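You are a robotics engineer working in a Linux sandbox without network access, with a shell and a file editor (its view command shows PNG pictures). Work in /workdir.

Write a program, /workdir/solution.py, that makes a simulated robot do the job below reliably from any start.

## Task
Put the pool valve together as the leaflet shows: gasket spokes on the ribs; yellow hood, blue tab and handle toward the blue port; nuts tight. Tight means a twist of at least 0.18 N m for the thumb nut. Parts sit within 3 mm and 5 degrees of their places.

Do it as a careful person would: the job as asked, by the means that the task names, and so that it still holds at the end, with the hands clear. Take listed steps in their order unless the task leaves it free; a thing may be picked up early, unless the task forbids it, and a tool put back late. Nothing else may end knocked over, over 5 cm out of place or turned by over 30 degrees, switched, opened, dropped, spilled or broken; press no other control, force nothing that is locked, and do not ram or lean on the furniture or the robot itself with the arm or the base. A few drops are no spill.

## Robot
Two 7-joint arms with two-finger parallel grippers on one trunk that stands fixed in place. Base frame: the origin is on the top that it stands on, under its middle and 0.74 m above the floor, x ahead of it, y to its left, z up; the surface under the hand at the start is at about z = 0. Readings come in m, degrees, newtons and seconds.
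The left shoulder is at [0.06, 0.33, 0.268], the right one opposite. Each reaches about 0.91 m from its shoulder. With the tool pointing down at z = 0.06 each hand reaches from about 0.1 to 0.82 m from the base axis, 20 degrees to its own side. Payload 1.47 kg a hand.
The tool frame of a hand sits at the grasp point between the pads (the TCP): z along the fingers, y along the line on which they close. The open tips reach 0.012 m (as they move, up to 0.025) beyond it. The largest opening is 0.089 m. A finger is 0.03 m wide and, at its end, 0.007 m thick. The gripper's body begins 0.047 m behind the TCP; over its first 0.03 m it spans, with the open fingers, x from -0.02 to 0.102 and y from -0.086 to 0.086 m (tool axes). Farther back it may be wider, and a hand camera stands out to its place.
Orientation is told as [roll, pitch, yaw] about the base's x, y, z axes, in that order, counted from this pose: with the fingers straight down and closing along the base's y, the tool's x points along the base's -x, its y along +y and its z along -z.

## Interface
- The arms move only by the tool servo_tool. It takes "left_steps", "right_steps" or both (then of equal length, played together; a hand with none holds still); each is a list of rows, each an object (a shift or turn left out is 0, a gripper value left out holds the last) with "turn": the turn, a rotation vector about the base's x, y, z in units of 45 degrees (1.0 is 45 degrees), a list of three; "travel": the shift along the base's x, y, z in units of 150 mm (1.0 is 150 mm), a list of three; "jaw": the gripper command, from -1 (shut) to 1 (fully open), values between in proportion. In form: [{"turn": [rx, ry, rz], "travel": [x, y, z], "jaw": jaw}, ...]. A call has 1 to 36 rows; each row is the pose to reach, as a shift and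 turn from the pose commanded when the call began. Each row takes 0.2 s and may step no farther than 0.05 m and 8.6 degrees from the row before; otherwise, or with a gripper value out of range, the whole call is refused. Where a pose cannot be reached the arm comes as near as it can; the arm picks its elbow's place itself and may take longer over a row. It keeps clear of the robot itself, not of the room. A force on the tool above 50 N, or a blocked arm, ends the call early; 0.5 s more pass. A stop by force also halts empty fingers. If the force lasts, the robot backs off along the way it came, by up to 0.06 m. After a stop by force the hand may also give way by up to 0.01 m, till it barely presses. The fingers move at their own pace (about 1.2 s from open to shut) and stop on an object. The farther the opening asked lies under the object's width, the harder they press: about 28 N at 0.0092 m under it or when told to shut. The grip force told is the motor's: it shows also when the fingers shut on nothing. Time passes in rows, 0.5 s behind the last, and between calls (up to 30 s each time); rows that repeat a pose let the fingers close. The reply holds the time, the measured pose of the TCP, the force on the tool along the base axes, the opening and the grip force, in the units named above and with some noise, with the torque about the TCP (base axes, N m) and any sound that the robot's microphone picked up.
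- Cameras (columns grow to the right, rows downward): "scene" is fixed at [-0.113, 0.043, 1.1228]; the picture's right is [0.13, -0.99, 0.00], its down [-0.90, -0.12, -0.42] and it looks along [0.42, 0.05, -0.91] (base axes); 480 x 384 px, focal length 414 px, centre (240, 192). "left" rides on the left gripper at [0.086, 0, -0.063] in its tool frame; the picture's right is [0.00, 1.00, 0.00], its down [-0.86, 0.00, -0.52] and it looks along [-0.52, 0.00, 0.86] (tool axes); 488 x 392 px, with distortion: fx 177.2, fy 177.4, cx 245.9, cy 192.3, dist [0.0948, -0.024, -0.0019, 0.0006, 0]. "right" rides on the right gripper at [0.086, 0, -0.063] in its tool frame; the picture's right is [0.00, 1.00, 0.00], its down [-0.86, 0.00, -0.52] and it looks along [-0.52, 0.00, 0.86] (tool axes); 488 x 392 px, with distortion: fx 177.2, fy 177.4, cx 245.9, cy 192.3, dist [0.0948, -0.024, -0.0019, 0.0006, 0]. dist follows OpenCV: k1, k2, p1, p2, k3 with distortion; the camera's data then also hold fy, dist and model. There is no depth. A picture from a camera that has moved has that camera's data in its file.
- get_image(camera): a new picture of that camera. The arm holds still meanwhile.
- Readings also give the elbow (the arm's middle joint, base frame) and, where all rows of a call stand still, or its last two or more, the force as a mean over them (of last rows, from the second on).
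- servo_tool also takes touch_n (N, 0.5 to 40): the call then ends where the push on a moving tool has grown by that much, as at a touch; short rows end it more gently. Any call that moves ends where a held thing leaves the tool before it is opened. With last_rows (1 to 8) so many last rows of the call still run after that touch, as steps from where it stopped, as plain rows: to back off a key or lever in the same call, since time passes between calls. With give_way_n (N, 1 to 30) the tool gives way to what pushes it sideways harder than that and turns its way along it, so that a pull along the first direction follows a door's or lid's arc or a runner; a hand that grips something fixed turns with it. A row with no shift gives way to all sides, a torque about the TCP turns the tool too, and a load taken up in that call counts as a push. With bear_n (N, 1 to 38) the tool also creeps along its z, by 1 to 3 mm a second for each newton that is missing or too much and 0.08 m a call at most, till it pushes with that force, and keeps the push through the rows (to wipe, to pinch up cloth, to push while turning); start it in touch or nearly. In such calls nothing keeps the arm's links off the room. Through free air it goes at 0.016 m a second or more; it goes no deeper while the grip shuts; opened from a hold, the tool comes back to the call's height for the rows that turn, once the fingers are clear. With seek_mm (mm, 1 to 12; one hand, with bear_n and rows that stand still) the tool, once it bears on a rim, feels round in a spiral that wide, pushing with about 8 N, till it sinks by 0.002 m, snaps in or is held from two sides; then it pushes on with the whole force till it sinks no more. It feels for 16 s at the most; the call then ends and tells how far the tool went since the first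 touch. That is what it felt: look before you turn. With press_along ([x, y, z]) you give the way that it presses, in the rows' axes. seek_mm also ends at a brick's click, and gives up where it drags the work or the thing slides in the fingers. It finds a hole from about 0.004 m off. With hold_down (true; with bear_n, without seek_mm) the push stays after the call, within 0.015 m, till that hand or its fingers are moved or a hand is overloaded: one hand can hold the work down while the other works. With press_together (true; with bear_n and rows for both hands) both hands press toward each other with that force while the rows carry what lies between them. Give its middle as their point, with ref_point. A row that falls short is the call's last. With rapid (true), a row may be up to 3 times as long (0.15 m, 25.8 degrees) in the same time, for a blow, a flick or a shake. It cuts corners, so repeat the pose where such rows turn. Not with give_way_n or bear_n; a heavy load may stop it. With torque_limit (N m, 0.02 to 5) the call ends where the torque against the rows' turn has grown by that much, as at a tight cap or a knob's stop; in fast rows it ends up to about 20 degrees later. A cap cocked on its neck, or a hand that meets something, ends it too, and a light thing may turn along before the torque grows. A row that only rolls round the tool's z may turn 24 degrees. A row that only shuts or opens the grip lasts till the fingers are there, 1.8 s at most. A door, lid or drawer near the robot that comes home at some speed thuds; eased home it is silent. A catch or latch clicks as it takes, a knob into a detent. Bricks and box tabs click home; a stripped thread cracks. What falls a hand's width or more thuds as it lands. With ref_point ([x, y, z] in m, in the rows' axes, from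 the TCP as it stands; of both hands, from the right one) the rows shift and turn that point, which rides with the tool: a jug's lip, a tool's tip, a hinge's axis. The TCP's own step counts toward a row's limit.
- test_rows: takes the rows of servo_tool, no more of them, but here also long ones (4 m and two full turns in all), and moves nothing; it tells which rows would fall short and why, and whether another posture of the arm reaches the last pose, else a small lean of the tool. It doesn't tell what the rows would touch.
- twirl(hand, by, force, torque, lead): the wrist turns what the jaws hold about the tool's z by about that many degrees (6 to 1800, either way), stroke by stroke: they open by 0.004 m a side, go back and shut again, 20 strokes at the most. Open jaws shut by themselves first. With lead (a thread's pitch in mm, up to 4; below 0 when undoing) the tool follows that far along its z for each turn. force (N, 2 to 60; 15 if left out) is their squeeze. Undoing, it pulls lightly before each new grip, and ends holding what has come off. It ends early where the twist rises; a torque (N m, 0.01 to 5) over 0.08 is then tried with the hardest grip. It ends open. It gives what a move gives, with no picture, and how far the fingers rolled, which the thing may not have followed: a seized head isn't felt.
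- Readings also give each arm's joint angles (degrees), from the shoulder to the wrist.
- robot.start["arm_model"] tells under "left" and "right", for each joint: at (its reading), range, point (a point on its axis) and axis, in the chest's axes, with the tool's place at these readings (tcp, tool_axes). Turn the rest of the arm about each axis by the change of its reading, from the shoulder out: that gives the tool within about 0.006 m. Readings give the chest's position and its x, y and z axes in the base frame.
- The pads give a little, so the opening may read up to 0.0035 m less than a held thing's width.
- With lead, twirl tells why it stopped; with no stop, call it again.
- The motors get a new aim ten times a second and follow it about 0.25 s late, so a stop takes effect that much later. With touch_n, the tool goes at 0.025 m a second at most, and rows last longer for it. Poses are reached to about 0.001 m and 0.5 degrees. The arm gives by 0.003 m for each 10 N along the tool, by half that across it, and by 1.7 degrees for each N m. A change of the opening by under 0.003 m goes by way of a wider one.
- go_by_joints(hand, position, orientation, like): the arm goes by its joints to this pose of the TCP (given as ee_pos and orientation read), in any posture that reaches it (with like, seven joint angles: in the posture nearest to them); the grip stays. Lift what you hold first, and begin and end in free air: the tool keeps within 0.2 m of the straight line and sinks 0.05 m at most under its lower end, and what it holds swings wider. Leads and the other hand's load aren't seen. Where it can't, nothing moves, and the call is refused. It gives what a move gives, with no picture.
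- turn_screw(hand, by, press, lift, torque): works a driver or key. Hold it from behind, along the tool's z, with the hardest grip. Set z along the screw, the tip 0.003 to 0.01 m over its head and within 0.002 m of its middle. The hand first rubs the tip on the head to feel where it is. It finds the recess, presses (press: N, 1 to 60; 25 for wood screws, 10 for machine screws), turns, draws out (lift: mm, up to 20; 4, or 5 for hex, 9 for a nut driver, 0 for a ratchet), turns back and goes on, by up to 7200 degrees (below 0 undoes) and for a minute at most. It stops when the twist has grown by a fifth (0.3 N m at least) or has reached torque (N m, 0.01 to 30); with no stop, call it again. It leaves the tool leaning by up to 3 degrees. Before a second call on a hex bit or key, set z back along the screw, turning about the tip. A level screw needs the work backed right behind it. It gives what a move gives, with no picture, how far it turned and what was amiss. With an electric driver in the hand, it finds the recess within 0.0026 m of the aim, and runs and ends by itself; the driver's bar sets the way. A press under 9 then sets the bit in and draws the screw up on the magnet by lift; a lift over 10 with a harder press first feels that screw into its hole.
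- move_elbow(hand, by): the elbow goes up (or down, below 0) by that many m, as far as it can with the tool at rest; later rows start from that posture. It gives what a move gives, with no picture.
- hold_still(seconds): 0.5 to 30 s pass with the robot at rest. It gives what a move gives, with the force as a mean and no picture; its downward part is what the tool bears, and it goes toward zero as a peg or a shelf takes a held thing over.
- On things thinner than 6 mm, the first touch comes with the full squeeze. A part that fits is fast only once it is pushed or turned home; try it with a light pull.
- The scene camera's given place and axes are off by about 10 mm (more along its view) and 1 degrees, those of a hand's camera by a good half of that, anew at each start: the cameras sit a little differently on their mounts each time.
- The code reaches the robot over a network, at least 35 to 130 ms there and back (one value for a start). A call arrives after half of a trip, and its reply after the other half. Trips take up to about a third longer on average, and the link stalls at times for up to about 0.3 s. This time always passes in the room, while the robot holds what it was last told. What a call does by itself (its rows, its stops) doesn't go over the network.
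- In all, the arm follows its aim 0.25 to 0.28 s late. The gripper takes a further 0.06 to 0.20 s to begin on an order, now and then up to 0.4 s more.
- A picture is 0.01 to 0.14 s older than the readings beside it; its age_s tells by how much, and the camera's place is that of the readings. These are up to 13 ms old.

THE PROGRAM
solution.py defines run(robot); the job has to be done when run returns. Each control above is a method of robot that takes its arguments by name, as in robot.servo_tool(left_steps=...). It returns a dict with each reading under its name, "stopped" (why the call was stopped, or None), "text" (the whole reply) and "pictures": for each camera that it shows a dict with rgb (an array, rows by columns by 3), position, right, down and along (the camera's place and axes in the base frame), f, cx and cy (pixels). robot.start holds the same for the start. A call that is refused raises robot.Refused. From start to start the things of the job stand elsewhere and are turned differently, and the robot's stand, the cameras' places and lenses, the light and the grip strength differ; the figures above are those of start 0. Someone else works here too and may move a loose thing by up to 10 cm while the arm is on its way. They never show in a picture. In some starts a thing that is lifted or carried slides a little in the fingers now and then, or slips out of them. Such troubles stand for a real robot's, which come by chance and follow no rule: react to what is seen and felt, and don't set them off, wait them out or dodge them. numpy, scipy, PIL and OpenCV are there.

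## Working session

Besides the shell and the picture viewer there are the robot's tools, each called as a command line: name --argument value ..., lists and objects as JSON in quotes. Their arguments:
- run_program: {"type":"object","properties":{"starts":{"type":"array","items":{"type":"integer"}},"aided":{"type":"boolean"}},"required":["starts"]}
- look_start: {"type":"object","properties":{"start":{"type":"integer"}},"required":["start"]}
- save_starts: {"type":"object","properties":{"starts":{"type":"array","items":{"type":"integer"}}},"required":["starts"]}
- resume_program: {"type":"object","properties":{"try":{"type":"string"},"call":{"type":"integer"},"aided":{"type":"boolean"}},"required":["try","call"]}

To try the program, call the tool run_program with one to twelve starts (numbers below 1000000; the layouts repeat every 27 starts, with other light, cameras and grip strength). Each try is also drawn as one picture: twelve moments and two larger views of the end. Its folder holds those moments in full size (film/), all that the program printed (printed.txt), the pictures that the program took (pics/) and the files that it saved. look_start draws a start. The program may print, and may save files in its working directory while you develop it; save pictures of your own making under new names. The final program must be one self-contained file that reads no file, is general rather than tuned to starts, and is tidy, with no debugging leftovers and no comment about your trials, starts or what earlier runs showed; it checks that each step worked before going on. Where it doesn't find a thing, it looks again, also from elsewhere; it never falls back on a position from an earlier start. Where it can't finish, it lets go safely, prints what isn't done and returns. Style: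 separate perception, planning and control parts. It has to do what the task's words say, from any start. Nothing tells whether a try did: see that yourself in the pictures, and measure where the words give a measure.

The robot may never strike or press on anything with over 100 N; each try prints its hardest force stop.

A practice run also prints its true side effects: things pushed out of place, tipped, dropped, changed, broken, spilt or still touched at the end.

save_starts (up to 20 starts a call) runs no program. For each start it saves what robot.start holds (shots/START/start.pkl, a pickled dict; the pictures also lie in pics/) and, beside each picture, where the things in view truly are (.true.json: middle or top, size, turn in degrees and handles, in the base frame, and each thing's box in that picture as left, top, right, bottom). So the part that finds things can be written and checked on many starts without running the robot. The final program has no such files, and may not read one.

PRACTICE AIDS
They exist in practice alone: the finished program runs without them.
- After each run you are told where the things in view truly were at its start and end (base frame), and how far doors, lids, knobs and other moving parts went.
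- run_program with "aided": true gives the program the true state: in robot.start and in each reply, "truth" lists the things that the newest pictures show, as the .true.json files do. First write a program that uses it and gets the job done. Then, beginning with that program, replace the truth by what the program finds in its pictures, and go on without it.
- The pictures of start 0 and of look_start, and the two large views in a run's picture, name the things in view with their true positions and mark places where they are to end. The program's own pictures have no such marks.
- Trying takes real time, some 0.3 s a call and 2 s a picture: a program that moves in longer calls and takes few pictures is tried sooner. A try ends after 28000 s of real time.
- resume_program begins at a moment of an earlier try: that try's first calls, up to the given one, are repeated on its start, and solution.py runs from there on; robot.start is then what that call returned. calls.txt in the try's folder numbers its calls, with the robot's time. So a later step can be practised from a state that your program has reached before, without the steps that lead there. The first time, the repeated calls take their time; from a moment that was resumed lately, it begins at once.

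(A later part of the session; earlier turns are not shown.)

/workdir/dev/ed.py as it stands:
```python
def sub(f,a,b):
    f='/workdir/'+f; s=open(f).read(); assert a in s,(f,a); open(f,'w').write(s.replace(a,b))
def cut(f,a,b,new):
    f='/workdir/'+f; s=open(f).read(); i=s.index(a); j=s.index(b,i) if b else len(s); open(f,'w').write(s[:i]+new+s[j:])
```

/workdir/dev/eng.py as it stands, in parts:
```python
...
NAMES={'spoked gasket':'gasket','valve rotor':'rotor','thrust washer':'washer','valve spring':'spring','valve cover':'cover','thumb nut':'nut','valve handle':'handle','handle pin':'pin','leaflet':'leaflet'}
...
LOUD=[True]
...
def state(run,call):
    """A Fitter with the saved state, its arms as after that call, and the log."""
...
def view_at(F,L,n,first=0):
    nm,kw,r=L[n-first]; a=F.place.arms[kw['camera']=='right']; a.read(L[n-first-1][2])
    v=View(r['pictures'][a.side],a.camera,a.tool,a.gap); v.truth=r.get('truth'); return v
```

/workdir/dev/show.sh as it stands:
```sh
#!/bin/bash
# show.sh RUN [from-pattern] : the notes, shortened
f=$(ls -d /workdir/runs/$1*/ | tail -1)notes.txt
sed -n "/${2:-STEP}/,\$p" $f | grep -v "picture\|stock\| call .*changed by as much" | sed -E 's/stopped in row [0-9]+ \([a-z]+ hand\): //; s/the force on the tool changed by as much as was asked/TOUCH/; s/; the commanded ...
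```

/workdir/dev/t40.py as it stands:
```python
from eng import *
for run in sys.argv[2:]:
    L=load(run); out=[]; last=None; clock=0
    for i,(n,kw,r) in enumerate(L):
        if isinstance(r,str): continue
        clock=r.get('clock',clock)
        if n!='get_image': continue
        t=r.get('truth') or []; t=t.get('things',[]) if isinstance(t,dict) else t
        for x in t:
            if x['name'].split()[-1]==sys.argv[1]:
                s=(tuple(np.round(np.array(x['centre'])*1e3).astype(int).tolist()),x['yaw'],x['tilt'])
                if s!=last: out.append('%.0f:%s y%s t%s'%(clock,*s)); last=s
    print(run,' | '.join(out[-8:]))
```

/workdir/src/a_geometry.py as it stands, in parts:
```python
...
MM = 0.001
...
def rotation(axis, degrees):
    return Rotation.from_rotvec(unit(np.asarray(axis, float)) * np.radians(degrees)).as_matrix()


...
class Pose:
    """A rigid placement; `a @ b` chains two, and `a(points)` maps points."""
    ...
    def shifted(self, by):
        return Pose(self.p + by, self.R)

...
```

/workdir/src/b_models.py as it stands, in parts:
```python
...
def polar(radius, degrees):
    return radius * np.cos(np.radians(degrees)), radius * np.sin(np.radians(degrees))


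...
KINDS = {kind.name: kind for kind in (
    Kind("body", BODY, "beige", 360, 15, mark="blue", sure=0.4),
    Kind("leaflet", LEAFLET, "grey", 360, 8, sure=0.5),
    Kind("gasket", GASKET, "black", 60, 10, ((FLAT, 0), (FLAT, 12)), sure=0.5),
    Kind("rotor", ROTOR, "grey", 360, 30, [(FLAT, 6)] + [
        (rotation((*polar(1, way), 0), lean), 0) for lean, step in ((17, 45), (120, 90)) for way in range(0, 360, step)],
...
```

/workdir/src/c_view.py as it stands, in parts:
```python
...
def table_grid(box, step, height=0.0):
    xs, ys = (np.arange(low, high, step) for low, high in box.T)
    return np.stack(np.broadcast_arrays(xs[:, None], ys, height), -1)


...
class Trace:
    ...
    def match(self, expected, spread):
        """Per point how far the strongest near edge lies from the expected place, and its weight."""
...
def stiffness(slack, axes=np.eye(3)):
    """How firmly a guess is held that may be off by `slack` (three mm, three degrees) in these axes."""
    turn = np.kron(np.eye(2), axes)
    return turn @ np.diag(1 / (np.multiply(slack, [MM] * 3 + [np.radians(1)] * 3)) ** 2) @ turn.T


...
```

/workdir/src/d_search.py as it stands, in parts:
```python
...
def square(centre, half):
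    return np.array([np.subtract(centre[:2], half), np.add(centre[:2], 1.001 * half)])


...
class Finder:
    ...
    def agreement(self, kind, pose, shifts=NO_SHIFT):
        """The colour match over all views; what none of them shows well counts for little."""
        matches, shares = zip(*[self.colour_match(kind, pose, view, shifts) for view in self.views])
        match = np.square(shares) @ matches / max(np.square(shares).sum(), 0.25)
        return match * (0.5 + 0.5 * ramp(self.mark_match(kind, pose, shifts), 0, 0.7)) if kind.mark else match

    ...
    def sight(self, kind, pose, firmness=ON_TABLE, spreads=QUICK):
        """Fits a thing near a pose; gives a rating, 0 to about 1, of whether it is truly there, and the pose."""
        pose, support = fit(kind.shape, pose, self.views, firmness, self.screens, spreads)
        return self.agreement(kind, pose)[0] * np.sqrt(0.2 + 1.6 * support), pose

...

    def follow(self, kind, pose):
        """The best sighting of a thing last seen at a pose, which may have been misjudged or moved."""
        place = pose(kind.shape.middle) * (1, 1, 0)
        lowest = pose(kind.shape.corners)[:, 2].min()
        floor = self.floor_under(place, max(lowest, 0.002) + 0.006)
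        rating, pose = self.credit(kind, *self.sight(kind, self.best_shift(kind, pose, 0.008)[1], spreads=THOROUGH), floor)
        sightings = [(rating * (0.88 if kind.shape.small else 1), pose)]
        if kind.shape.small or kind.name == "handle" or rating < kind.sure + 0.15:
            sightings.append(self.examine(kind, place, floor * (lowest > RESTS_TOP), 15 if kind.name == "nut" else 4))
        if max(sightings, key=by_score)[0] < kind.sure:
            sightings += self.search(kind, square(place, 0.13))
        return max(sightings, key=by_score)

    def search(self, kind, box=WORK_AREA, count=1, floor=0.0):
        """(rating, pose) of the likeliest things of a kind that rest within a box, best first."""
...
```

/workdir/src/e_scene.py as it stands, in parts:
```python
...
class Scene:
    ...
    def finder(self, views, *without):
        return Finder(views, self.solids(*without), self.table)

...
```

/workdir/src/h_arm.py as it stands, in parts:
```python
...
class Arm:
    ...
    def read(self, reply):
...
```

```bash
cd /workdir && W=200 dev/show.sh 034_start155 "STEP 4" "travel" | head -70; echo ------;  W=200 dev/show.sh 034_start156 "STEP 2" "travel" | head -50
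```

```text
 310.9 STEP 4 cover after call 177 
 310.9 choose cover (207.9 30.1 0.2 y65.1 t0.1) to_seat 0.8056 right (207.8 30.2 35.6 y85.1 t179.9) | err [0.3 0.6 -0.6] true y65 t0
 324.3 track cover 0.9301 (207.7 29.6 -0.7 y65.2 t0.2) 2 | err [0.2 0. -1.5] true y65 t0
 329.3 settled [0.0001 -0.0003 -0.0008] [0.0932 -0.0397 0.1455] 
 330.4 at grip [0.4671 0.6728 -0.6559] 
 332.6 clasp cover 0.0512 0.052 [-0.23 -0.29 0.45] 
 337.6 FAULT drop cover (264.7 114.1 199.2 y-4.3 t0.4) 0.1139 | err [61.9 76.5 198.4] true y65 t0
 338.8 SETBACK let go on purpose 
 352.9 find cover [0.2729 0.1135 0.2194] 0.2406 (193.2 12.9 -0.1 y-115.4 t1.6) | err [-3.9 9. -1. ] true y-69 t180
 366.9 track cover 0.3514 (191.5 0.7 16.2 y-68.6 t7.8) 2 | err [0.5 -0.1 16.2] true y-69 t180
 378.0 find cover [0.3401 0.1999 -0. ] 0.2735 (177.7 2.5 13.0 y-48.7 t4.6) | err [-9.9 1.6 12.3] true y-69 t180
 395.6 track cover 0.2532 (190.2 -14.7 9.4 y-65.0 t5.1) 2 | err [0.5 -19.7 7.8] true y-69 t180
 409.8 find cover [0.2 0.188 0. ] 0.1665 (173.8 14.6 -0.8 y-74.2 t5.7) | err [-17.1 9. -2.4] true y-69 t180
 425.6 find cover [0.2 -0.036 0. ] 0.2649 (187.0 -16.6 7.6 y-59.4 t9.0) | err [-5.9 -20.7 6.8] true y-69 t180
 438.5 track cover 0.4359 (187.3 -3.7 25.7 y-63.6 t8.9) 1 | err [-5.9 -8.3 24.7] true y-69 t180
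 438.5 choose cover (187.3 -3.7 25.7 y-63.6 t8.9) to_seat 0.8462 right (182.3 -5.9 60.7 y86.7 t171.1) | err [-5.9 -8.3 24.7] true y-69 t180
 449.5 track cover 0.3823 (185.1 0.3 32.3 y-63.0 t6.9) 3 | err [-7.3 -4.3 31.4] true y-69 t180
 456.0 settled [-0.0001 0.0004 -0.0004] [-0.0207 0.2316 -0.0236] 
 457.1 at grip [0.53 -1.12 -0.89] 
 458.9 clasp cover 0.0001 0.052 [-0.27 0.03 1.01] 
 462.6 SETBACK the fingers missed the cover 
 465.5 choose cover (185.1 0.3 32.3 y-63.0 t6.9) to_seat 0.8818 right (181.5 -2.0 67.5 y37.0 t173.1) | err [-7.3 -4.3 31.4] true y-69 t180
 472.7 track cover 0.2322 (218.3 -31.6 1.7 y-58.6 t1.1) 2 | err [3.5 -33.2 1.1] true y-70 t180
 472.7 SETBACK the cover is not where it was seen 
 484.2 find cover [0.1867 -0.0083 0.0524] 0.2403 (217.4 -5.5 -1.0 y-76.5 t4.1) | err [-1.1 -8.8 -1.8] true y-70 t180
 496.9 track cover 0.2316 (224.3 -18.2 5.9 y-69.6 t2.6) 2 | err [7.3 -20.4 5.4] true y-70 t180
 511.9 find cover [0.3401 0.1999 -0. ] 0.3972 (204.9 2.6 19.6 y-58.3 t8.5) | err [-9.8 3.7 19.6] true y-70 t180
 527.4 track cover 0.2821 (214.0 -9.1 19.3 y-58.0 t10.0) 2 | err [-0.8 -7.4 19.5] true y-70 t180
 538.7 find cover [0.2 -0.036 0. ] 0.2343 (214.9 -9.2 2.4 y-72.9 t5.1) | err [-1.4 -10.2 2.2] true y-70 t180
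 551.9 track cover 0.2582 (224.3 -16.7 9.8 y-69.9 t0.5) 2 | err [8.2 -19.5 9. ] true y-70 t180
 565.9 find cover [0.2 0.188 0. ] 0.2495 (187.1 -6.0 -1.5 y-51.5 t2.8) | err [-26. -7.9 -2.7] true y-70 t180
 581.9 track cover 0.2433 (216.1 -20.1 2.4 y-60.6 t8.4) 2 | err [-1.9 -21.9 2.1] true y-70 t180
 592.2 find cover [0.2 -0.26 0. ] 0.2784 (147.1 4.2 1.6 y-30.2 t1.3) | err [-65. 5.5 1. ] true y-70 t180
 608.5 track cover 0.1794 (210.2 5.8 -0.1 y-22.0 t3.4) 2 | err [-2.1 8.6 -0.5] true y-70 t180
 625.3 find cover [0.45 -0.036 0. ] 0.2854 (193.7 -24.7 1.2 y-70.9 t0.8) | err [-22.8 -27.6 0.4] true y-70 t180
 637.1 track cover 0.2321 (215.5 -20.8 1.5 y-61.8 t6.0) 2 | err [-1.6 -23.8 0.7] true y-70 t180
 652.5 find cover [0.45 0.188 0. ] 0.3128 (193.5 -13.1 7.8 y-146.9 t3.6) | err [-31.1 -12.7 7.4] true y-70 t180
 668.2 track cover 0.2517 (222.2 -18.8 7.8 y-64.7 t5.2) 2 | err [5. -21.8 7.1] true y-70 t180
 681.5 find cover [0.45 -0.26 0. ] 0 (303.8 -91.8 91.7 y48.9 t157.7) | err [95.7 -86. 51.8] true y-70 t180
 694.0 find cover [0.2 0.412 0. ] 0 (87.4 227.5 144.0 y-50.4 t172.8) | err [-126.6 228.8 102.1] true y-70 t180
 706.0 find cover [0.45 0.412 0. ] 0 (402.0 236.0 0.0 y0.0 t0.0) | err [191.2 241. -0.8] true y-70 t180
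 711.2 Traceback (most recent call last):
 File "solution.py", line 2310, in run
 fitter.assemble()
 ~~~~~~~~~~~~~~~^^
 File "solution.py", line 2283, in assemble
 self.advance(seat)
 ~~~~~~~~~~~~^^^^^^
 File "solution.py", line 2418, in _advance_saving
 _advance(F, seat)
 ~~~~~~~~^^^^^^^^^
 File "solution.py", line 2257, in advance
 self.recover()
 ~~~~~~~~~~~~^^
 File "solution.py", line 2242, in recover
 self.place.find(thing.kind.name, [thing.middle])
 ~~~~~~~~~~~~~~~^^^^^^^^^^^^^^^^^^^^^^^^^^^^^^^^^
 File "solution.py", line 1888, in find
 views = self.look_over(np.array([*place[:2], 0.06 * scene.over_valve(place)]), 0.26)
 File "solution.py", line 1874, in look_over
 views += self.look_from(arm, [aimed_at(place, distance, heading + side * turn, pitch)
 ~~~~~~~~~~~~~~^^^^^^^^^^^^^^^^^^^^^^^^^^^^^^^^^^^^^^^^^^^^^^^^^^^^^^^^^^^^^^
 for pitch in (10, -10, 25) for turn in (60, 30, 100)])
 ^^^^^^^^^^^^^^^^^^^^^^^^^^^^^^^^^^^^^^^^^^^^^^^^^^^^^^
 File "solution.py", line 1837, in look_from
 return [arm.look()]
 ~~~~~~~~^^
 File "solution.py", line 1752, in look
 self.rest()
 ~~~~~~~~~^^
------
 221.2 STEP 2 washer after call 120 
 221.2 choose washer (108.6 118.4 0.5 y0.0 t0.3) to_seat 2.264 right (111.0 117.2 27.9 y-30.0 t173.1) | err [0.6 0.4 0.5] true y86 t0
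 237.8 track washer 0.8042 (107.6 118.3 -0.4 y2.1 t0.4) 2 | err [-0.4 0.3 -0.4] true y86 t0
 243.2 settled [-0.0001 0.0001 -0.0003] [0.0358 -0.0436 -0.2873] 
 244.2 at grip [0.3375 -0.1269 0.0284] 
 245.6 clasp washer 0.0001 0.034 [-0.11 -0.01 -0.03] 
 248.9 SETBACK the fingers missed the washer 
 251.9 choose washer (107.6 118.3 0.1 y0.0 t0.4) to_seat 2.06 right (107.8 118.3 25.8 y50.0 t179.6) | err [-0.4 0.3 0.1] true y86 t0
 259.2 track washer 0.1094 (36.9 163.6 -0.0 y0.2 t0.8) 2 | err [18.8 7.6 -0. ] true y86 t0
 259.2 SETBACK the washer is not where it was seen 
 280.4 find washer [0.1076 0.1183 0.0031] 0.7481 (17.4 155.7 -0.5 y7.6 t0.3) | err [-0.6 -0.3 -0.5] true y86 t0
 280.4 choose washer (17.4 155.7 0.1 y0.0 t0.3) to_seat 3.699 left (18.6 156.6 28.8 y-140.1 t165.2) | err [-0.6 -0.3 0.1] true y86 t0
 280.4 SETBACK the left arm has no clear way 
 285.5 choose washer (17.4 155.7 0.1 y0.0 t0.3) to_seat 4.072 left (18.4 156.8 28.9 y49.9 t165.1) | err [-0.6 -0.3 0.1] true y86 t0
 285.5 SETBACK the left arm has no clear way 
 285.5 choose washer (17.4 155.7 0.1 y0.0 t0.3) to_seat 4.117 left (16.6 156.8 28.9 y-50.0 t164.7) | err [-0.6 -0.3 0.1] true y86 t0
 299.4 track washer 0.7657 (17.5 155.8 -0.3 y2.1 t0.4) 2 | err [-0.5 -0.2 -0.3] true y86 t0
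 306.9 settled [0.0002 -0.0004 0.0003] [-0.1583 0.2442 -0.2675] 
 308.0 at grip [-0.0792 0.2632 0.5076] 
 309.2 clasp washer 0.0328 0.034 [0.18 0.02 0.23] 
 314.7 before washer (289.9 149.9 183.3 y14.9 t0.4) | err [-0.1 -0. 0.3] true y101 t0
 314.7 regard washer (290.0 150.0 182.8 y14.9 t0.4) 0.4094 | err [0. 0. -0.2] true y101 t0
 314.7 loose washer (290.2 149.9 182.9 y14.8 t0.3) 0.4103 | err [0.2 -0.1 -0.1] true y101 t0
 314.7 final washer (290.0 150.1 182.7 y14.9 t0.4) | err [-0. 0.1 -0.3] true y101 t0
 316.3 settled [0.0001 -0.0001 -0.0009] [0.1553 -0.176 -0.1441] 
 316.3 insert [0.16 -0.07 76.13] [0.1553 -0.176 -0.1441] [-0.4 0.7 -0.6] 
 316.3 insert [0.16 -0.07 76.13] [0.1553 -0.176 -0.1441] [-0.4 0.7 -0.6] 
 316.3 insert [0.16 -0.07 76.13] [0.1553 -0.176 -0.1441] [-0.4 0.7 -0.6] 
 318.0 insert [0.06 -0.07 63.93] [0.1553 -0.176 -0.1441] [-0.1 -0.2 -0.2] TOUCH 
 319.1 before washer (290.2 150.0 144.2 y14.8 t0.2) | err [0.2 -0. -0.8] true y101 t1
 319.1 regard washer (289.9 150.0 143.9 y14.8 t0.3) 0.4904 | err [-0.1 -0. -1.1] true y101 t1
 319.1 loose washer (289.0 150.5 143.3 y14.8 t0.4) 0.5047 | err [-1. 0.5 -1.7] true y101 t1
 319.1 final washer (290.2 149.8 144.1 y14.8 t0.3) | err [0.1 -0.2 -0.9] true y101 t1
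 319.1 insert [0.09 -0.21 63.82] [0.0036 -0.3086 -0.1451] [-0.19 0.41 -0.08] 
 319.1 insert [0.09 -0.21 63.82] [0.0036 -0.3086 -0.1451] [-0.19 0.41 -0.08] 
 319.1 insert [0.09 -0.21 63.82] [0.0036 -0.3086 -0.1451] [-0.19 0.41 -0.08] 
 324.3 insert [-0.21 -0.21 -1.78] [0.0036 -0.3086 -0.1451] [0. -0.4 0.3] 
 330.4 INSPECT washer 0.8895 (290.5 149.2 78.3 y15.0 t1.0) [0.5635 0.6124] 1 | err [0.5 0.2 0.3] true y100 t0
 330.4 STEP 3 spring after call 186 
 330.4 choose spring (422.8 330.0 0.3 y-0.0 t1.3) to_seat 1.271 left (422.3 329.7 31.1 y-0.0 t178.7) | err [-0.4 -0.1 0.3] true y24 t0
 342.3 track spring 0.6891 (422.4 329.8 -0.6 y3.6 t2.0) 2 | err [-0.3 0.1 -0.6] true y24 t0
 347.7 settled [0.0001 -0.0005 -0.0003] [-0.0372 -0.0944 0.1008] 
 348.8 at grip [-0.042 0.8574 0.4349] 
 350.1 clasp spring 0.0308 0.03 [0.22 0.14 -0.07] 
 355.6 before spring (290.1 149.6 180.8 y-45.1 t0.2) | err [0.1 0.6 0.8] true y-21 t1
 355.6 regard spring (289.6 150.0 179.8 y-45.1 t2.6) 0.3027 | err [-0.7 1.5 -0.2] true y-21 t1
 355.6 loose spring (287.6 151.9 175.7 y-45.1 t0.3) 0.3563 | err [-2.5 3. -4.3] true y-21 t1
 355.6 final spring (290.5 149.2 180.8 y-45.1 t2.6) | err [0.2 0.7 0.8] true y-21 t1
 357.2 settled [0. 0.0002 0.0004] [-0.2779 -0.0849 -0.0998] 
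 357.2 insert [0.08 0.05 73.44] [-0.2779 -0.0849 -0.0998] [0.1 -0.6 0.1] 
```

```bash
cd /workdir && for r in $(ls -d runs/*_start* | awk -F_start '{ if ($2 % 27 == 18) print $0}'); do echo $r; grep -E "washer|at grip|SETBACK" $r/notes.txt | head -9 | cut -c1-170; done; echo; grep -B4 -A4 "missed the washer" runs/034_start149/notes.txt runs/034_start155/notes.txt | grep -v "picture\|travel" | cut -c1-200; grep -A12 "missed the washer" runs/034_start149/notes.txt runs/034_start155/notes.txt | grep "track" | cut -c1-200
```

```text
runs/008_start18
runs/028_start72
  67.3 stock washer 0.75 (447.9 224.3 13.9 y0.0 t5.1) | err [ 0.2 -1.7  0.8] true y107 t7
  67.3 choose washer (447.9 224.3 13.9 y0.0 t5.1) table 1.068 left (450.2 224.2 39.5 y-30.1 t174.9) | err [ 0.2 -1.7  0.8] true y107 t7
  90.7   track washer 0.7509 (448.2 225.7 13.6 y-3.9 t2.4) 2 | err [ 0.3 -0.3  0.6] true y107 t7
  96.5   at grip [-0.2776  0.1217 -0.1353] None 
  97.8   clasp washer 0.0327 0.034 [-0.25 -0.13 -0.02] 
 102.4   before washer (510.5 420.3 57.8 y29.8 t0.2) 0.1854 | err [0.5 0.3 0.8] true y136 t5
 102.4   regard washer (510.5 420.3 56.6 y29.9 t4.8) 0.4726 [-0.01  0.03  1.24] [-0.5  -4.65 -0.04] | err [ 0.7  0.3 -0.4] true y136 t5
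 102.4    loose washer (509.7 420.3 56.0 y29.9 t5.6) 0.474 [-0.72  0.08  1.88] [-0.72 -5.46 -0.01] | err [ 0.   0.3 -1.1] true y136 t5
 102.4    final washer (510.3 420.3 56.5 y29.9 t4.8) | err [ 0.6  0.3 -0.6] true y136 t5
runs/032_start126
  69.7 stock washer 0.86 (446.7 225.9 13.2 y0.0 t5.3) | err [-1.  -0.1  0.2] true y107 t7
  69.7 choose washer (446.7 225.9 13.2 y0.0 t5.3) table 1.145 left (449.1 225.7 38.8 y-30.1 t174.7) | err [-1.  -0.1  0.2] true y107 t7
  92.1   track washer 0.8439 (448.1 225.9 12.9 y-2.1 t3.3) 2 | err [ 0.3 -0.1 -0.1] true y107 t7
  98.9   at grip [-0.91 -0.1  -1.02] None 
 100.8   clasp washer 0.033 0.034 [-0.07 -0.07  0.2 ] 
 106.2   before washer (511.9 419.0 54.5 y30.2 t0.1) | err [-0.1  0.   1.5] true y137 t4
 106.2   regard washer (511.9 419.3 52.6 y30.3 t4.4) 0.5332 | err [ 0.1  0.3 -0.4] true y137 t4
 106.2    loose washer (511.4 419.4 52.2 y30.3 t5.0) 0.545 | err [-0.3  0.3 -0.9] true y137 t4
 106.2    final washer (511.8 419.3 52.5 y30.3 t4.4) | err [ 0.   0.3 -0.5] true y137 t4
runs/034_start153
  69.0 stock washer 0.67 (447.7 225.2 14.4 y-0.0 t0.4) | err [-0.3 -0.8  1.4] true y107 t7
  69.0 choose washer (447.7 225.2 14.4 y-0.0 t0.4) table 1.539 left (450.0 223.7 41.8 y-29.9 t173.0) | err [-0.3 -0.8  1.4] true y107 t7
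 101.0   track washer 0.6778 (448.3 225.4 14.4 y1.3 t3.2) 2 | err [ 0.5 -0.7  1.3] true y107 t7
 108.0   at grip [ 0.0787  0.9299 -0.3195] None 
 109.7   clasp washer 0.0003 0.034 [-0.25 -0.15  0.7 ] 
 113.1 SETBACK the fingers missed the washer 
 116.1 choose washer (448.3 225.4 14.4 y0.0 t3.2) table 2.389 left (451.1 222.5 41.6 y-60.3 t170.4) | err [ 0.5 -0.7  1.3] true y107 t7
 125.7   track washer 0.3979 (450.1 246.8 3.8 y-4.4 t10.2) 2 | err [ -3.4  10.9 -10.2] true y105 t26
 144.5   at grip [ 0.02 -0.09 -1.26] None 

runs/034_start149/notes.txt- 271.2   track washer 0.8781 (214.1 266.8 -0.5 y1.1 t0.7) 1 | err [ 0.2 -0.2 -0.5] true y-146 t0
runs/034_start149/notes.txt- 279.5   settled [-0.0002  0.0012  0.0021] [ 0.2847 -0.0782  0.5225] 
runs/034_start149/notes.txt- 280.6    call 159 servo_tool stopped in row 1 (right hand): the force on the tool changed by as much as was asked; the commanded pose now lies on the row's line, as far al
runs/034_start149/notes.txt- 280.6   at grip [ 0.77  0.01 13.82] stopped in row 1 (right hand): the force on the tool changed by as much as was asked; the commanded pose now lies on the row's line, as
runs/034_start149/notes.txt: 283.8 SETBACK the fingers missed the washer 
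runs/034_start149/notes.txt- 286.6 choose washer (214.1 266.8 0.2 y0.0 t0.7) to_seat 4.939 left (216.5 273.2 29.7 y70.0 t139.3) | err [ 0.2 -0.2  0.2] true y-146 t0
--
runs/034_start155/notes.txt- 212.1   track washer 0.6888 (237.7 252.9 -0.0 y-0.3 t0.2) 4 | err [-0.3 -0.1 -0. ] true y125 t0
runs/034_start155/notes.txt- 219.3   settled [0.0003 0.0005 0.0003] [-0.2669 -0.2105 -0.0057] 
runs/034_start155/notes.txt- 220.1   at grip [-0.45  3.98  4.84] None 
runs/034_start155/notes.txt: 223.0 SETBACK the fingers missed the washer 
runs/034_start155/notes.txt- 226.0 choose washer (237.7 252.9 0.1 y-0.0 t0.2) to_seat 6.436 left (232.7 248.9 29.7 y-139.8 t140.1) | err [-0.3 -0.1  0.1] true y125 t0
runs/034_start149/notes.txt- 301.7   track washer 0.664 (213.8 267.1 -0.4 y-6.0 t0.7) 2 | err [-0.2  0.1 -0.4] true y-146 t0
runs/034_start155/notes.txt- 239.1   track washer 0.5938 (238.1 253.3 -0.5 y2.7 t0.7) 2 | err [ 0.1  0.3 -0.5] true y125 t0grep: runs/008_start18/notes.txt: No such file or directory
```

```bash
cd /workdir && cat dev/t86.py; grep -n "picture" runs/034_start153/notes.txt | sed -n 12,24p; cat src/h_arm.py
```

```text
"""crops round a true thing: RUN STATE name half pics..."""
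from eng import *
F,L=state(sys.argv[1],int(sys.argv[2])); ims=[]; h=int(sys.argv[4])
for n in map(int,sys.argv[5:]):
    v=view_at(F,L,n); t=[t for t in v.truth if t['name'].endswith(sys.argv[3])]
    c=v.project(np.array(t[0]['centre'])).astype(int) if t else np.array([244,250]); c=np.clip(c,h,v.size-h); box=[c[0]-h,c[1]-h,c[0]+h,c[1]+h]
    ims.append(overlay(v,[],scale=440,box=box)); cv2.putText(ims[-1],str(n),(3,14),0,0.5,(255,0,255),1)
    print(n,[(x['name'],x['centre'],x['size'],x['yaw'],x['tilt']) for x in v.truth if 'pin' in x['name']])
mont(ims,'/workdir/o.png',4)
30:  69.0   picture 42 left 
46:  96.5   picture 45 left 
48: 101.0   picture 48 left 
56: 121.7   picture 60 left 
58: 125.7   picture 63 left 
62: 133.8   picture 67 left 
64: 137.2   picture 70 left 
72: 158.3   picture 83 left 
74: 163.4   picture 86 left 
79: 175.0   picture 90 right 
81: 179.1   picture 93 right 
87: 192.2   picture 102 right 
98: 209.2   picture 113 right 

# ======================================================================================
# Control: one arm
# ======================================================================================


class Setback(Exception):
    """A step went wrong in a way that a fresh look and another try may mend."""


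def spaced(start, waypoints, speed):
    """Poses for the rows of a move through waypoints, gentle at both ends; speed is in m/s."""
    poses = [start] + list(waypoints)
    costs = [max(np.linalg.norm(b.p - a.p) / (0.2 * speed), np.linalg.norm(turn_between(a.R, b.R)) / 8.2, 1e-6)
             for a, b in zip(poses, poses[1:])]
    marks = np.r_[0, np.cumsum(costs)]
    paces = np.ones(int(np.ceil(marks[-1])) + (marks[-1] > 2))
    paces[[0, -1]] = 0.5
    times = np.minimum(np.cumsum(paces) / paces.sum() * marks[-1], marks[-1])
    p, R = stack(poses)
    places = np.stack([np.interp(times, marks, axis) for axis in p.T], 1)
    return [Pose(*pose) for pose in zip(places, Slerp(marks, Rotation.from_matrix(R))(times).as_matrix())]


class Arm:
    """One arm with its gripper and camera, its latest readings and what it holds."""

    def __init__(self, robot, side):
        self.robot, self.side, self.camera, self.jaw = robot, side, Camera(), 1.0
        chest = Pose(robot.start["chest position"], np.array(robot.start["chest axes"]).T)
        self.linkage = Linkage(robot.start["arm_model"][side], chest)
        self.outward = np.sign(self.linkage.shoulder[1])
        self.held, self.grip, self.shortfalls = None, None, []
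        self.read(robot.start)

    def read(self, reply):
        reading = {name[len(self.side) + 1:]: value for name, value in reply.items() if name.startswith(self.side + "_")}
        self.tool = Pose(reading["ee_pos"], Rotation.from_euler("xyz", reading["orientation"], True).as_matrix() @ DOWN)
        self.gap, self.joints = max(reading["finger_gap"], 0.0), np.array(reading["joint angles"])
        self.force = np.array(reading.get("mean force", reading["contact_force"]))
        self.torque, self.stopped, self.text = np.array(reading["torque"]), reply["stopped"], reply["text"]
        if self.held:
            self.held.pose = self.tool @ self.grip.tool.inv
            if self.gap < max(0.5 * self.grip.width, self.grip.width - 0.009) or reading["gripper_force"] < 5:
                thing, self.held = self.held, None
                thing.astray = True
                raise Setback(f"the {thing.kind.name} slipped out of the fingers")
        return not self.stopped

    def play(self, poses, **options):
        """Runs rows to these poses, counted from where the tool is; False if something stopped them."""
        origin = self.tool
        while poses:
            turns = np.array([turn_between(origin.R, pose.R) for pose in poses[:36]])
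            count = int(np.cumprod(np.linalg.norm(turns, axis=1) < 170).sum())
            rows = [{"travel": ((pose.p - origin.p) / 0.15).tolist(), "turn": (turn / 45).tolist(), "jaw": self.jaw}
                    for pose, turn in zip(poses[:count], turns)]
            if not self.read(self.robot.servo_tool(**{self.side + "_steps": rows}, **options)):
                return False
            origin, poses = poses[count - 1], poses[count:]
            if poses and self.tool.apart(origin)[0] > 0.01:
                return False
        return True

    def move(self, *waypoints, speed=0.2, **options):
        return self.play(spaced(self.tool, waypoints, speed), **options)

    def trimmed(self, stroke):
        """The part of a stroke that the robot says it can do; the hand stands at its middle."""
        halves = []
        for way in (1, -1):
            rows = [{"turn": [0, 0, way * turn / 45]} for turn in range(8, stroke.span // 2 + 8, 8)]
            short = re.search(r"fall short: row (\d+)", self.robot.test_rows(**{self.side + "_steps": rows})["text"])
            halves.append(8 * int(short[1]) - 16 if short else stroke.span // 2)
        if sum(halves) < SHORTEST_STROKE:
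            self.shortfalls.append(self.tool)
            raise Setback(f"the {self.side} hand has no room to turn")
        return Stroke(stroke.cost, stroke.at(stroke.span / 2 - halves[0]), sum(halves))

    def roll(self, stroke, to, gap, **options):
        """Sets the fingers, then goes round a stud to so many degrees along a stroke; False if something stopped it."""
        self.aim_fingers(gap)
        degrees, shift = to - stroke.progress(self.tool), 0.6 * (stroke.at(to).p - self.tool.p)
        pace = 23 if stroke.start.tilt > 179 else 8.2
        rows = [{"travel": (share * shift / 0.15).tolist(), "turn": [0, 0, float(-share * degrees / 45)], "jaw": self.jaw}
                for share in np.linspace(0, 1, max(int(abs(degrees) / pace) + 2, 6))[:36]]
        return self.read(self.robot.servo_tool(**{self.side + "_steps": rows}, **options))

    def settle(self, pose, way=Z):
        """Corrects what is left of the way to a pose; an error along `way` counts less."""
        for _ in range(4):
            off = pose.p - self.tool.p
            if np.linalg.norm(off - 0.5 * (off @ way) * way) > 0.7 * MM or self.tool.apart(pose)[1] > 0.5:
                self.move(pose, speed=0.05)
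        note("  settled", self.tool.p - pose.p, turn_between(pose.R, self.tool.R))

    def go_by_joints(self, pose):
        """Goes to a pose in the usual posture; False if the robot cannot."""
        angles, joints = Rotation.from_matrix(pose.R @ DOWN).as_euler("xyz", True), self.linkage.solve([pose])[0][0]
        try:
            return self.read(self.robot.go_by_joints(
                hand=self.side, position=pose.p.tolist(), orientation=angles.tolist(), like=joints.tolist()))
        except self.robot.Refused:
            return False

    def aim_fingers(self, gap):
        """Sets the opening that the fingers take during the next rows."""
        self.jaw = float(np.clip(2 * gap / FULL_GAP - 1, -1, 1))

    def set_fingers(self, gap):
        self.aim_fingers(gap)
        return self.play([self.tool])

    def clasp(self, thing, grip):
        """Shuts the fingers on a thing, which they centre between them; False if it is not there."""
        self.set_fingers(0.0)
        note("  clasp", thing.kind.name, self.gap, grip.width, self.force)
        width = max(self.gap, 7 * MM) if grip.makeshift else grip.width
        if not -4.5 * MM < self.gap - width < 1.8 * MM:
            return False
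        holds = thing.pose.inv @ self.tool
        self.held = thing
        self.grip = Grip(holds @ Pose(Y * holds.inv(grip.point)[1]), grip.point, width, grip.opening,
                         clearance=-MM, makeshift=grip.makeshift)
        return True

    def let_go(self):
        self.held = None
        self.set_fingers(self.grip.opening)

    def rest(self, seconds=0.5):
        self.read(self.robot.hold_still(seconds=seconds))

    def look(self):
        self.rest()
        return View(self.robot.get_image(camera=self.side)["pictures"][self.side], self.camera, self.tool, self.gap)
```

```bash
cd /workdir/dev && export OPENBLAS_NUM_THREADS=1 && python3 t86.py 034_start153 42 washer 50 45 48 60 63 67 70 83 86 >/dev/null; python3 t40.py washer 034_start153 | head -20
```

```text
034_start153 6:(448, 226, 16) y107.0 t7 | 122:(454, 236, 17) y105.0 t26 | 158:(297, 99, 31) y-102.0 t100
```

View /workdir/o.png

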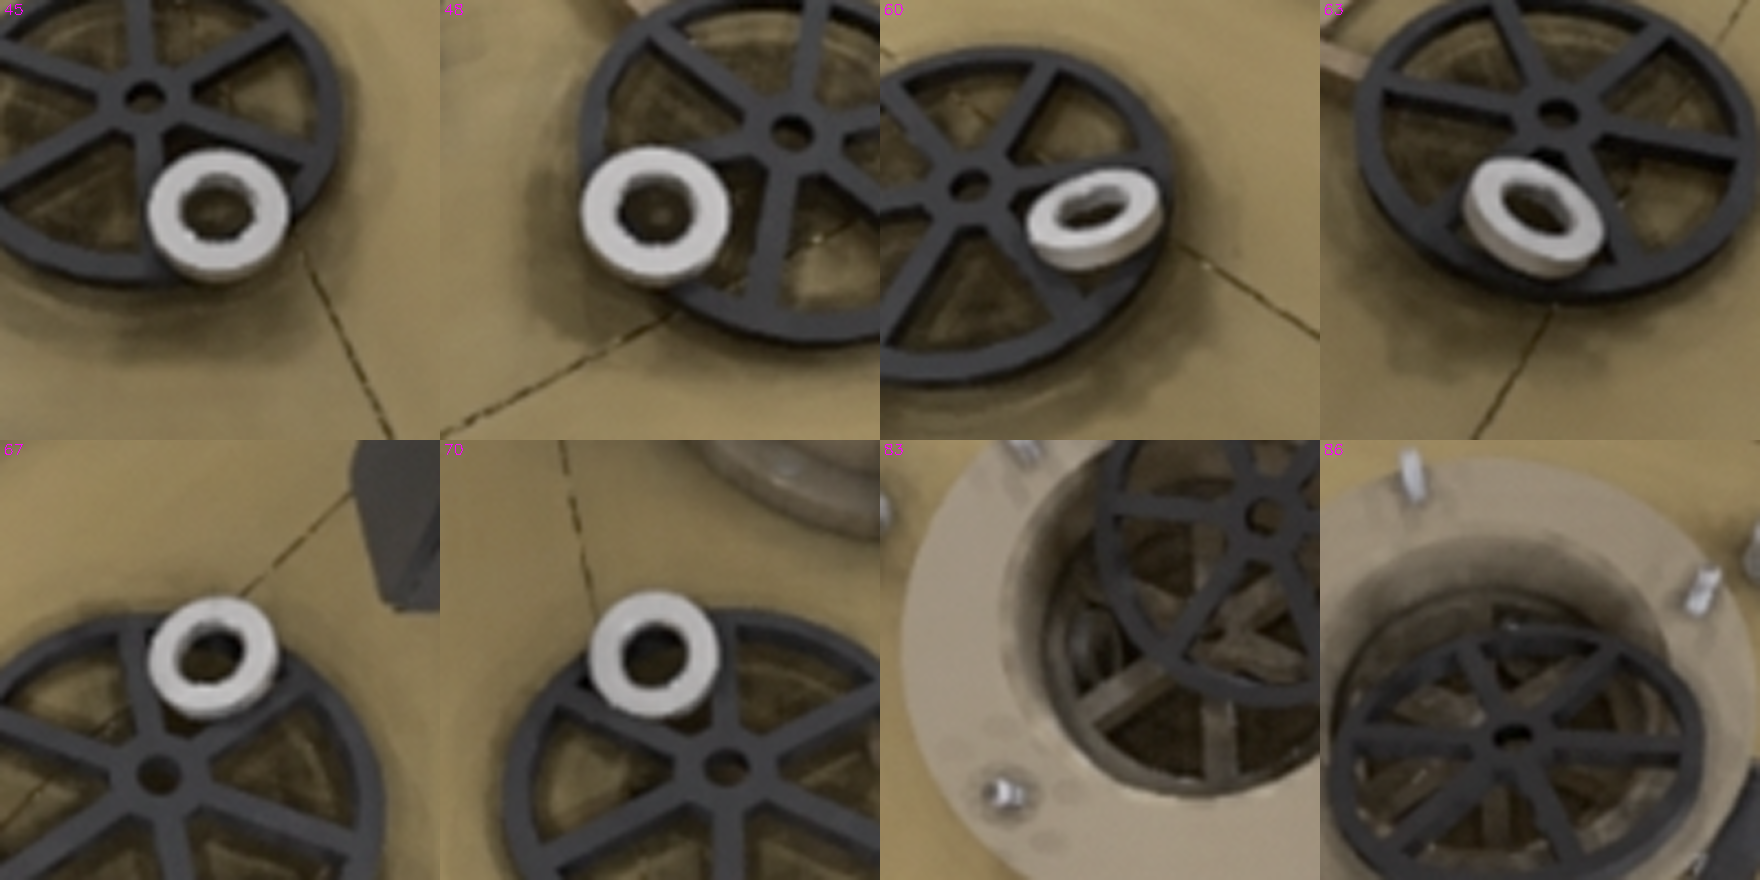

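```bash
cd /workdir && export OPENBLAS_NUM_THREADS=1 && cat > /tmp/e.py <<'E'
import sys; sys.path.append('/workdir/dev')
from ed import sub
sub('src/d_search.py','''    def follow(self, kind, pose):
''','''    def leaning(self, kind, place, floor):
        """The best sighting of a small thing that leans on another one about a place."""
        shifts = np.vstack([table_grid(square(place, 0.016), 0.004, floor + height).reshape(-1, 3) for height in np.arange(2, 8) * 0.004])
        poses = [Pose(-R @ kind.shape.middle, R) for R in (rotation((*polar(1, way), 0), lean) for lean in (25, 55) for way in range(0, 360, 45))]
        matches = [self.agreement(kind, pose, shifts) for pose in poses]
        best = sorted(((match.max(), pose.shifted(shifts[match.argmax()])) for match, pose in zip(matches, poses)), key=by_score)[-3:]
        return max((self.sight(kind, pose, stiffness((5, 5, 5, 15, 15, 15))) for _, pose in best), key=by_score)

    def follow(self, kind, pose):
''')
E
python3 /tmp/e.py && cat > dev/t93.py <<'E'
# replay weak tracks of small things with the leaning search
from eng import *
import re
LOUD[0]=False
for d in sorted(sum([glob.glob(f'/workdir/runs/{r}*/') for r in sys.argv[2:]],[])):
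    run=d.split('/')[-2]; N=open(d+'notes.txt').read().split('\n'); st=None; pics=[]; FL={}
    for l in N:
        w=l.split()
        if 'STEP' in w: st=int(w[-1])
        if len(w)>2 and w[1]=='picture': pics.append(int(w[2]))
        if len(w)>2 and w[1]=='track' and w[2] in sys.argv[1].split(',') and st is not None and 'err' in l:
            kind=KINDS[w[2]]; r0=float(w[3]); m=re.search(r'\((\S+) (\S+) (\S+) y(\S+) t(\S+)\) (\d) \| err \[(.*?)\] true y(\S+) t(\S+)',l)
            if not 0.2<r0<kind.sure+0.1: continue
            p=np.array([float(m[i]) for i in (1,2,3)])*MM; err=np.array(m[7].split(),float); n=int(m[6])
            if not glob.glob(d+f'state_{st}.pkl'): continue
            F,L=state(run,st); sc=F.scene
            V=[view_at(F,L,k) for k in pics[-min(n,2):]]
            T=[t for v in V for t in v.truth if NAMES.get(t['name'])==kind.name]
            if not T: continue
            t=min(T,key=lambda t:np.linalg.norm(t['centre']-p))
            c=[x for x in sc.things if x.kind is kind and not x.placed]
            if c: sc.things.remove(min(c,key=lambda x:np.linalg.norm(x.middle-p)))
            t0=time.time(); r,q=sc.finder(V).leaning(kind,p,0.0)
            print(run,kind.name,'true t%3.0f z%3.0f'%(t['tilt'],t['centre'][2]*1e3),'| old %.2f e%5.1f t%3.0f'%(r0,np.linalg.norm(err),float(m[5])),'| new %.2f e%5.1f t%3.0f'%(r,1e3*np.linalg.norm(q(kind.shape.middle)-t['centre']),q.tilt),'%.1fs'%(time.time()-t0),'<<<' if r>r0 else '',flush=True)
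E
cd dev; (python3 t93.py washer 034 033 032 > /tmp/a.txt 2>&1 &  python3 t93.py washer 031 030 029 028 027 > /tmp/b.txt 2>&1; wait); cat /tmp/a.txt /tmp/b.txt
```

```text
034_start149 washer true t  0 z  3 | old 0.66 e  0.5 t  1 | new 0.11 e 11.5 t 63 0.2s 
034_start153 washer true t  7 z 16 | old 0.68 e  1.6 t  3 | new 0.16 e 22.0 t 54 0.2s 
034_start153 washer true t 26 z 17 | old 0.40 e 15.3 t 10 | new 0.18 e 21.0 t 57 0.1s 
034_start154 washer true t  0 z  3 | old 0.44 e  0.6 t  0 | new 0.12 e 22.6 t 54 0.1s 
034_start154 washer true t  0 z  3 | old 0.43 e  0.5 t  0 | new 0.09 e 24.4 t 56 0.1s 
034_start154 washer true t  0 z  3 | old 0.52 e  0.8 t  0 | new 0.09 e 21.5 t 53 0.1s 
034_start155 washer true t  0 z  3 | old 0.69 e  0.3 t  0 | new 0.20 e  7.0 t 55 0.2s 
034_start155 washer true t  0 z  3 | old 0.59 e  0.6 t  1 | new 0.12 e 21.1 t 58 0.1s 
028_start66 washer true t  0 z  3 | old 0.68 e  0.2 t  0 | new 0.09 e 23.5 t 51 0.2s 
028_start68 washer true t  0 z  3 | old 0.62 e  0.5 t  0 | new 0.09 e 13.7 t 63 0.2s 
031_start122 washer true t  0 z  3 | old 0.59 e  0.6 t  0 | new 0.11 e 15.2 t 56 0.2s 
```

```bash
cd /workdir && export OPENBLAS_NUM_THREADS=1 && cat > /tmp/e.py <<'E'
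import sys; sys.path.append('/workdir/dev')
from ed import sub
sub('src/d_search.py','''    def leaning(self, kind, place, floor):
        """The best sighting of a small thing that leans on another one about a place."""
        shifts = np.vstack([table_grid(square(place, 0.016), 0.004, floor + height).reshape(-1, 3) for height in np.arange(2, 8) * 0.004])
        poses = [Pose(-R @ kind.shape.middle, R) for R in (rotation((*polar(1, way), 0), lean) for lean in (25, 55) for way in range(0, 360, 45))]
        matches = [self.agreement(kind, pose, shifts) for pose in poses]
''','''    def leaning(self, kind, place, floor):
        """The best sighting of a small thing that leans on another one about a place."""
        shifts = np.array(list(product(range(-16, 17, 4), range(-16, 17, 4), range(-8, 13, 4)))) * MM
        leans = [rotation((*polar(1, way), 0), lean) for lean in (25, 55) for way in range(0, 360, 45)]
        poses = [Pose(place + (floor + 0.016) * Z - R @ kind.shape.middle, R) for R in leans]
        matches = [self.agreement(kind, pose, shifts) for pose in poses]
''')
sub('dev/t93.py',"leaning(kind,p,0.0)","leaning(kind,p*(1,1,0),0.0)")
E
python3 /tmp/e.py; cd dev; (python3 t93.py washer 034 033 032 > /tmp/a.txt 2>&1 &  python3 t93.py washer 031 030 029 028 027 > /tmp/b.txt 2>&1; wait); cat /tmp/a.txt /tmp/b.txt;  (python3 t93.py nut,spring 034 033 032 031 > /tmp/a.txt 2>&1 &  python3 t93.py nut,spring 030 029 028 > /tmp/b.txt 2>&1; wait); cat /tmp/a.txt /tmp/b.txt | wc -l;  cat /tmp/a.txt /tmp/b.txt | grep "<<<"
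```

```text
034_start149 washer true t  0 z  3 | old 0.66 e  0.5 t  1 | new 0.49 e  1.7 t 16 0.3s 
034_start153 washer true t  7 z 16 | old 0.68 e  1.6 t  3 | new 0.86 e  0.7 t  9 0.2s <<<
034_start153 washer true t 26 z 17 | old 0.40 e 15.3 t 10 | new 0.66 e  1.8 t 21 0.2s <<<
034_start154 washer true t  0 z  3 | old 0.44 e  0.6 t  0 | new 0.68 e  9.9 t  6 0.1s <<<
034_start154 washer true t  0 z  3 | old 0.43 e  0.5 t  0 | new 0.71 e  5.9 t  7 0.1s <<<
034_start154 washer true t  0 z  3 | old 0.52 e  0.8 t  0 | new 0.33 e  4.5 t 32 0.3s 
034_start155 washer true t  0 z  3 | old 0.69 e  0.3 t  0 | new 0.31 e  5.5 t 26 0.3s 
034_start155 washer true t  0 z  3 | old 0.59 e  0.6 t  1 | new 0.33 e  3.9 t 25 0.3s 
028_start66 washer true t  0 z  3 | old 0.68 e  0.2 t  0 | new 0.49 e  4.4 t 17 0.3s 
028_start68 washer true t  0 z  3 | old 0.62 e  0.5 t  0 | new 0.42 e  4.3 t 55 0.3s 
031_start122 washer true t  0 z  3 | old 0.59 e  0.6 t  0 | new 0.40 e  3.7 t 55 0.2s 
110
031_start123 nut true t  0 z  9 | old 0.44 e  1.2 t  1 | new 0.47 e  5.9 t 50 0.3s <<<
032_start126 nut true t 47 z 11 | old 0.64 e  0.4 t 48 | new 0.65 e  4.0 t 29 0.3s <<<
032_start126 nut true t 47 z 11 | old 0.65 e  0.3 t 49 | new 0.80 e  1.2 t 50 0.3s <<<
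028_start76 nut true t 47 z 11 | old 0.69 e  0.5 t 50 | new 0.80 e  0.6 t 50 0.3s <<<
028_start78 nut true t 90 z 12 | old 0.65 e  3.6 t  1 | new 0.67 e  3.9 t 59 0.3s <<<
028_start78 nut true t  0 z101 | old 0.30 e114.6 t 90 | new 0.32 e115.3 t 59 0.2s <<<
028_start78 nut true t  0 z101 | old 0.21 e571.0 t 90 | new 0.23 e573.7 t 57 0.1s <<<
028_start78 nut true t  0 z101 | old 0.28 e116.4 t 90 | new 0.30 e116.7 t 52 0.2s <<<
030_start103 nut true t  0 z101 | old 0.21 e166.6 t 87 | new 0.27 e179.4 t 22 0.3s <<<
```

```bash
cd /workdir && export OPENBLAS_NUM_THREADS=1 && W=180 dev/show.sh 034_start154 "STEP 2" "travel\|insert\|settled" | head -24; cd dev; python3 t40.py washer 034_start154; grep -n "picture\|track washer" ../runs/034_start154/notes.txt | grep -B2 "track washer" | cut -c1-60
```

```text
 229.3 STEP 2 washer after call 129 
 229.3 choose washer (465.9 57.3 0.2 y-0.0 t0.7) to_seat 0.8449 right (465.6 57.5 25.9 y50.0 t179.3) | err [-0.2 0.4 0.2] true y-141 t0
 241.0 track washer 0.8557 (466.4 57.1 0.2 y0.7 t0.8) 2 | err [0.4 0.1 0.2] true y-141 t0
 247.5 at grip [-0.8895 -0.632 0.2625] 
 249.4 clasp washer 0.0333 0.034 [-0.14 0.21 0.01] 
 253.8 call 142 servo_tool the held thing left the tool [] 
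 253.8 SETBACK the washer slipped out of the fingers 
 267.5 find washer [0.2901 0.1505 0.1857] 0.2588 (390.8 118.0 0.7 y7.3 t5.0) | err [-0.4 1.2 0.7] true y-140 t0
 277.5 track washer 0.4404 (391.1 117.6 -0.1 y-0.0 t0.2) 1 | err [0.1 0.6 -0.1] true y-140 t0
 292.7 find washer [0.2901 0.15 -0. ] 0.2889 (391.5 117.7 0.0 y-2.5 t0.8) | err [0.5 0.7 0. ] true y-140 t0
 303.5 track washer 0.4272 (391.1 117.5 -0.2 y-0.1 t0.3) 1 | err [0.1 0.5 -0.2] true y-140 t0
 319.4 find washer [0.2 0.15 0. ] 0.1095 (224.7 -44.3 8.5 y-0.1 t0.2) | err [-166.3 -161.2 8.5] true y-140 t0
 329.6 find washer [0.45 0.15 0. ] 0.6027 (391.3 117.2 0.1 y-5.5 t0.9) | err [0.3 0.2 0.1] true y-140 t0
 329.6 choose washer (391.3 117.2 0.3 y0.0 t0.9) to_seat 6.001 left (392.6 115.9 30.1 y-60.5 t151.7) | err [0.3 0.2 0.3] true y-140 t0
 342.6 track washer 0.5237 (391.2 117.6 -0.5 y-1.7 t0.5) 2 | err [0.2 0.6 -0.5] true y-140 t0
 350.2 at grip [-0.7041 -0.1602 0.6752] 
 351.5 clasp washer 0.0332 0.034 [2.63 0.75 1.93] 
 358.6 before washer (293.3 151.0 181.3 y0.1 t0.3) | err [0.3 -0. 0.3] true y-139 t1
 358.6 regard washer (293.3 151.6 180.9 y0.1 t0.1) 0.5645 | err [0.3 0.6 -0.1] true y-139 t1
 358.6 loose washer (292.8 152.5 180.5 y0.1 t0.4) 0.5752 | err [-0.2 1.5 -0.5] true y-139 t1
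 358.6 final washer (293.6 151.1 181.1 y0.1 t0.1) | err [0.6 0.1 0.1] true y-139 t1
 371.6 INSPECT washer 0.8055 (289.4 149.6 78.3 y0.0 t0.4) [0.4746 0.2643] 1 | err [0.5 -0.5 0.3] true y-139 t0
 371.6 STEP 3 spring after call 207 
 371.6 choose spring (557.2 412.1 0.4 y-0.0 t1.6) to_seat 1.557 left (557.6 414.2 32.9 y80.0 t174.6) | err [0.1 0.8 0.4] true y41 t0
034_start154 6:(466, 57, 3) y-141.0 t0 | 263:(391, 117, 3) y-140.0 t0 | 359:(293, 151, 184) y-139.0 t1 | 372:(289, 150, 81) y-139.0 t0 | 420:(290, 150, 81) y-139.0 t0
127: 237.1   picture 132 right 
129: 241.0   picture 135 right 
130: 241.0   track washer 0.8557 (466.4 57.1 0.2 y0.7 t0.8) 
--
140: 267.5   picture 149 left 
144: 277.5   picture 153 right 
145: 277.5   track washer 0.4404 (391.1 117.6 -0.1 y-0.0 t0.
--
150: 292.7   picture 162 left 
154: 303.5   picture 168 right 
155: 303.5   track washer 0.4272 (391.1 117.5 -0.2 y-0.1 t0.
--
169: 337.9   picture 185 left 
171: 342.6   picture 188 left 
172: 342.6   track washer 0.5237 (391.2 117.6 -0.5 y-1.7 t0.
```

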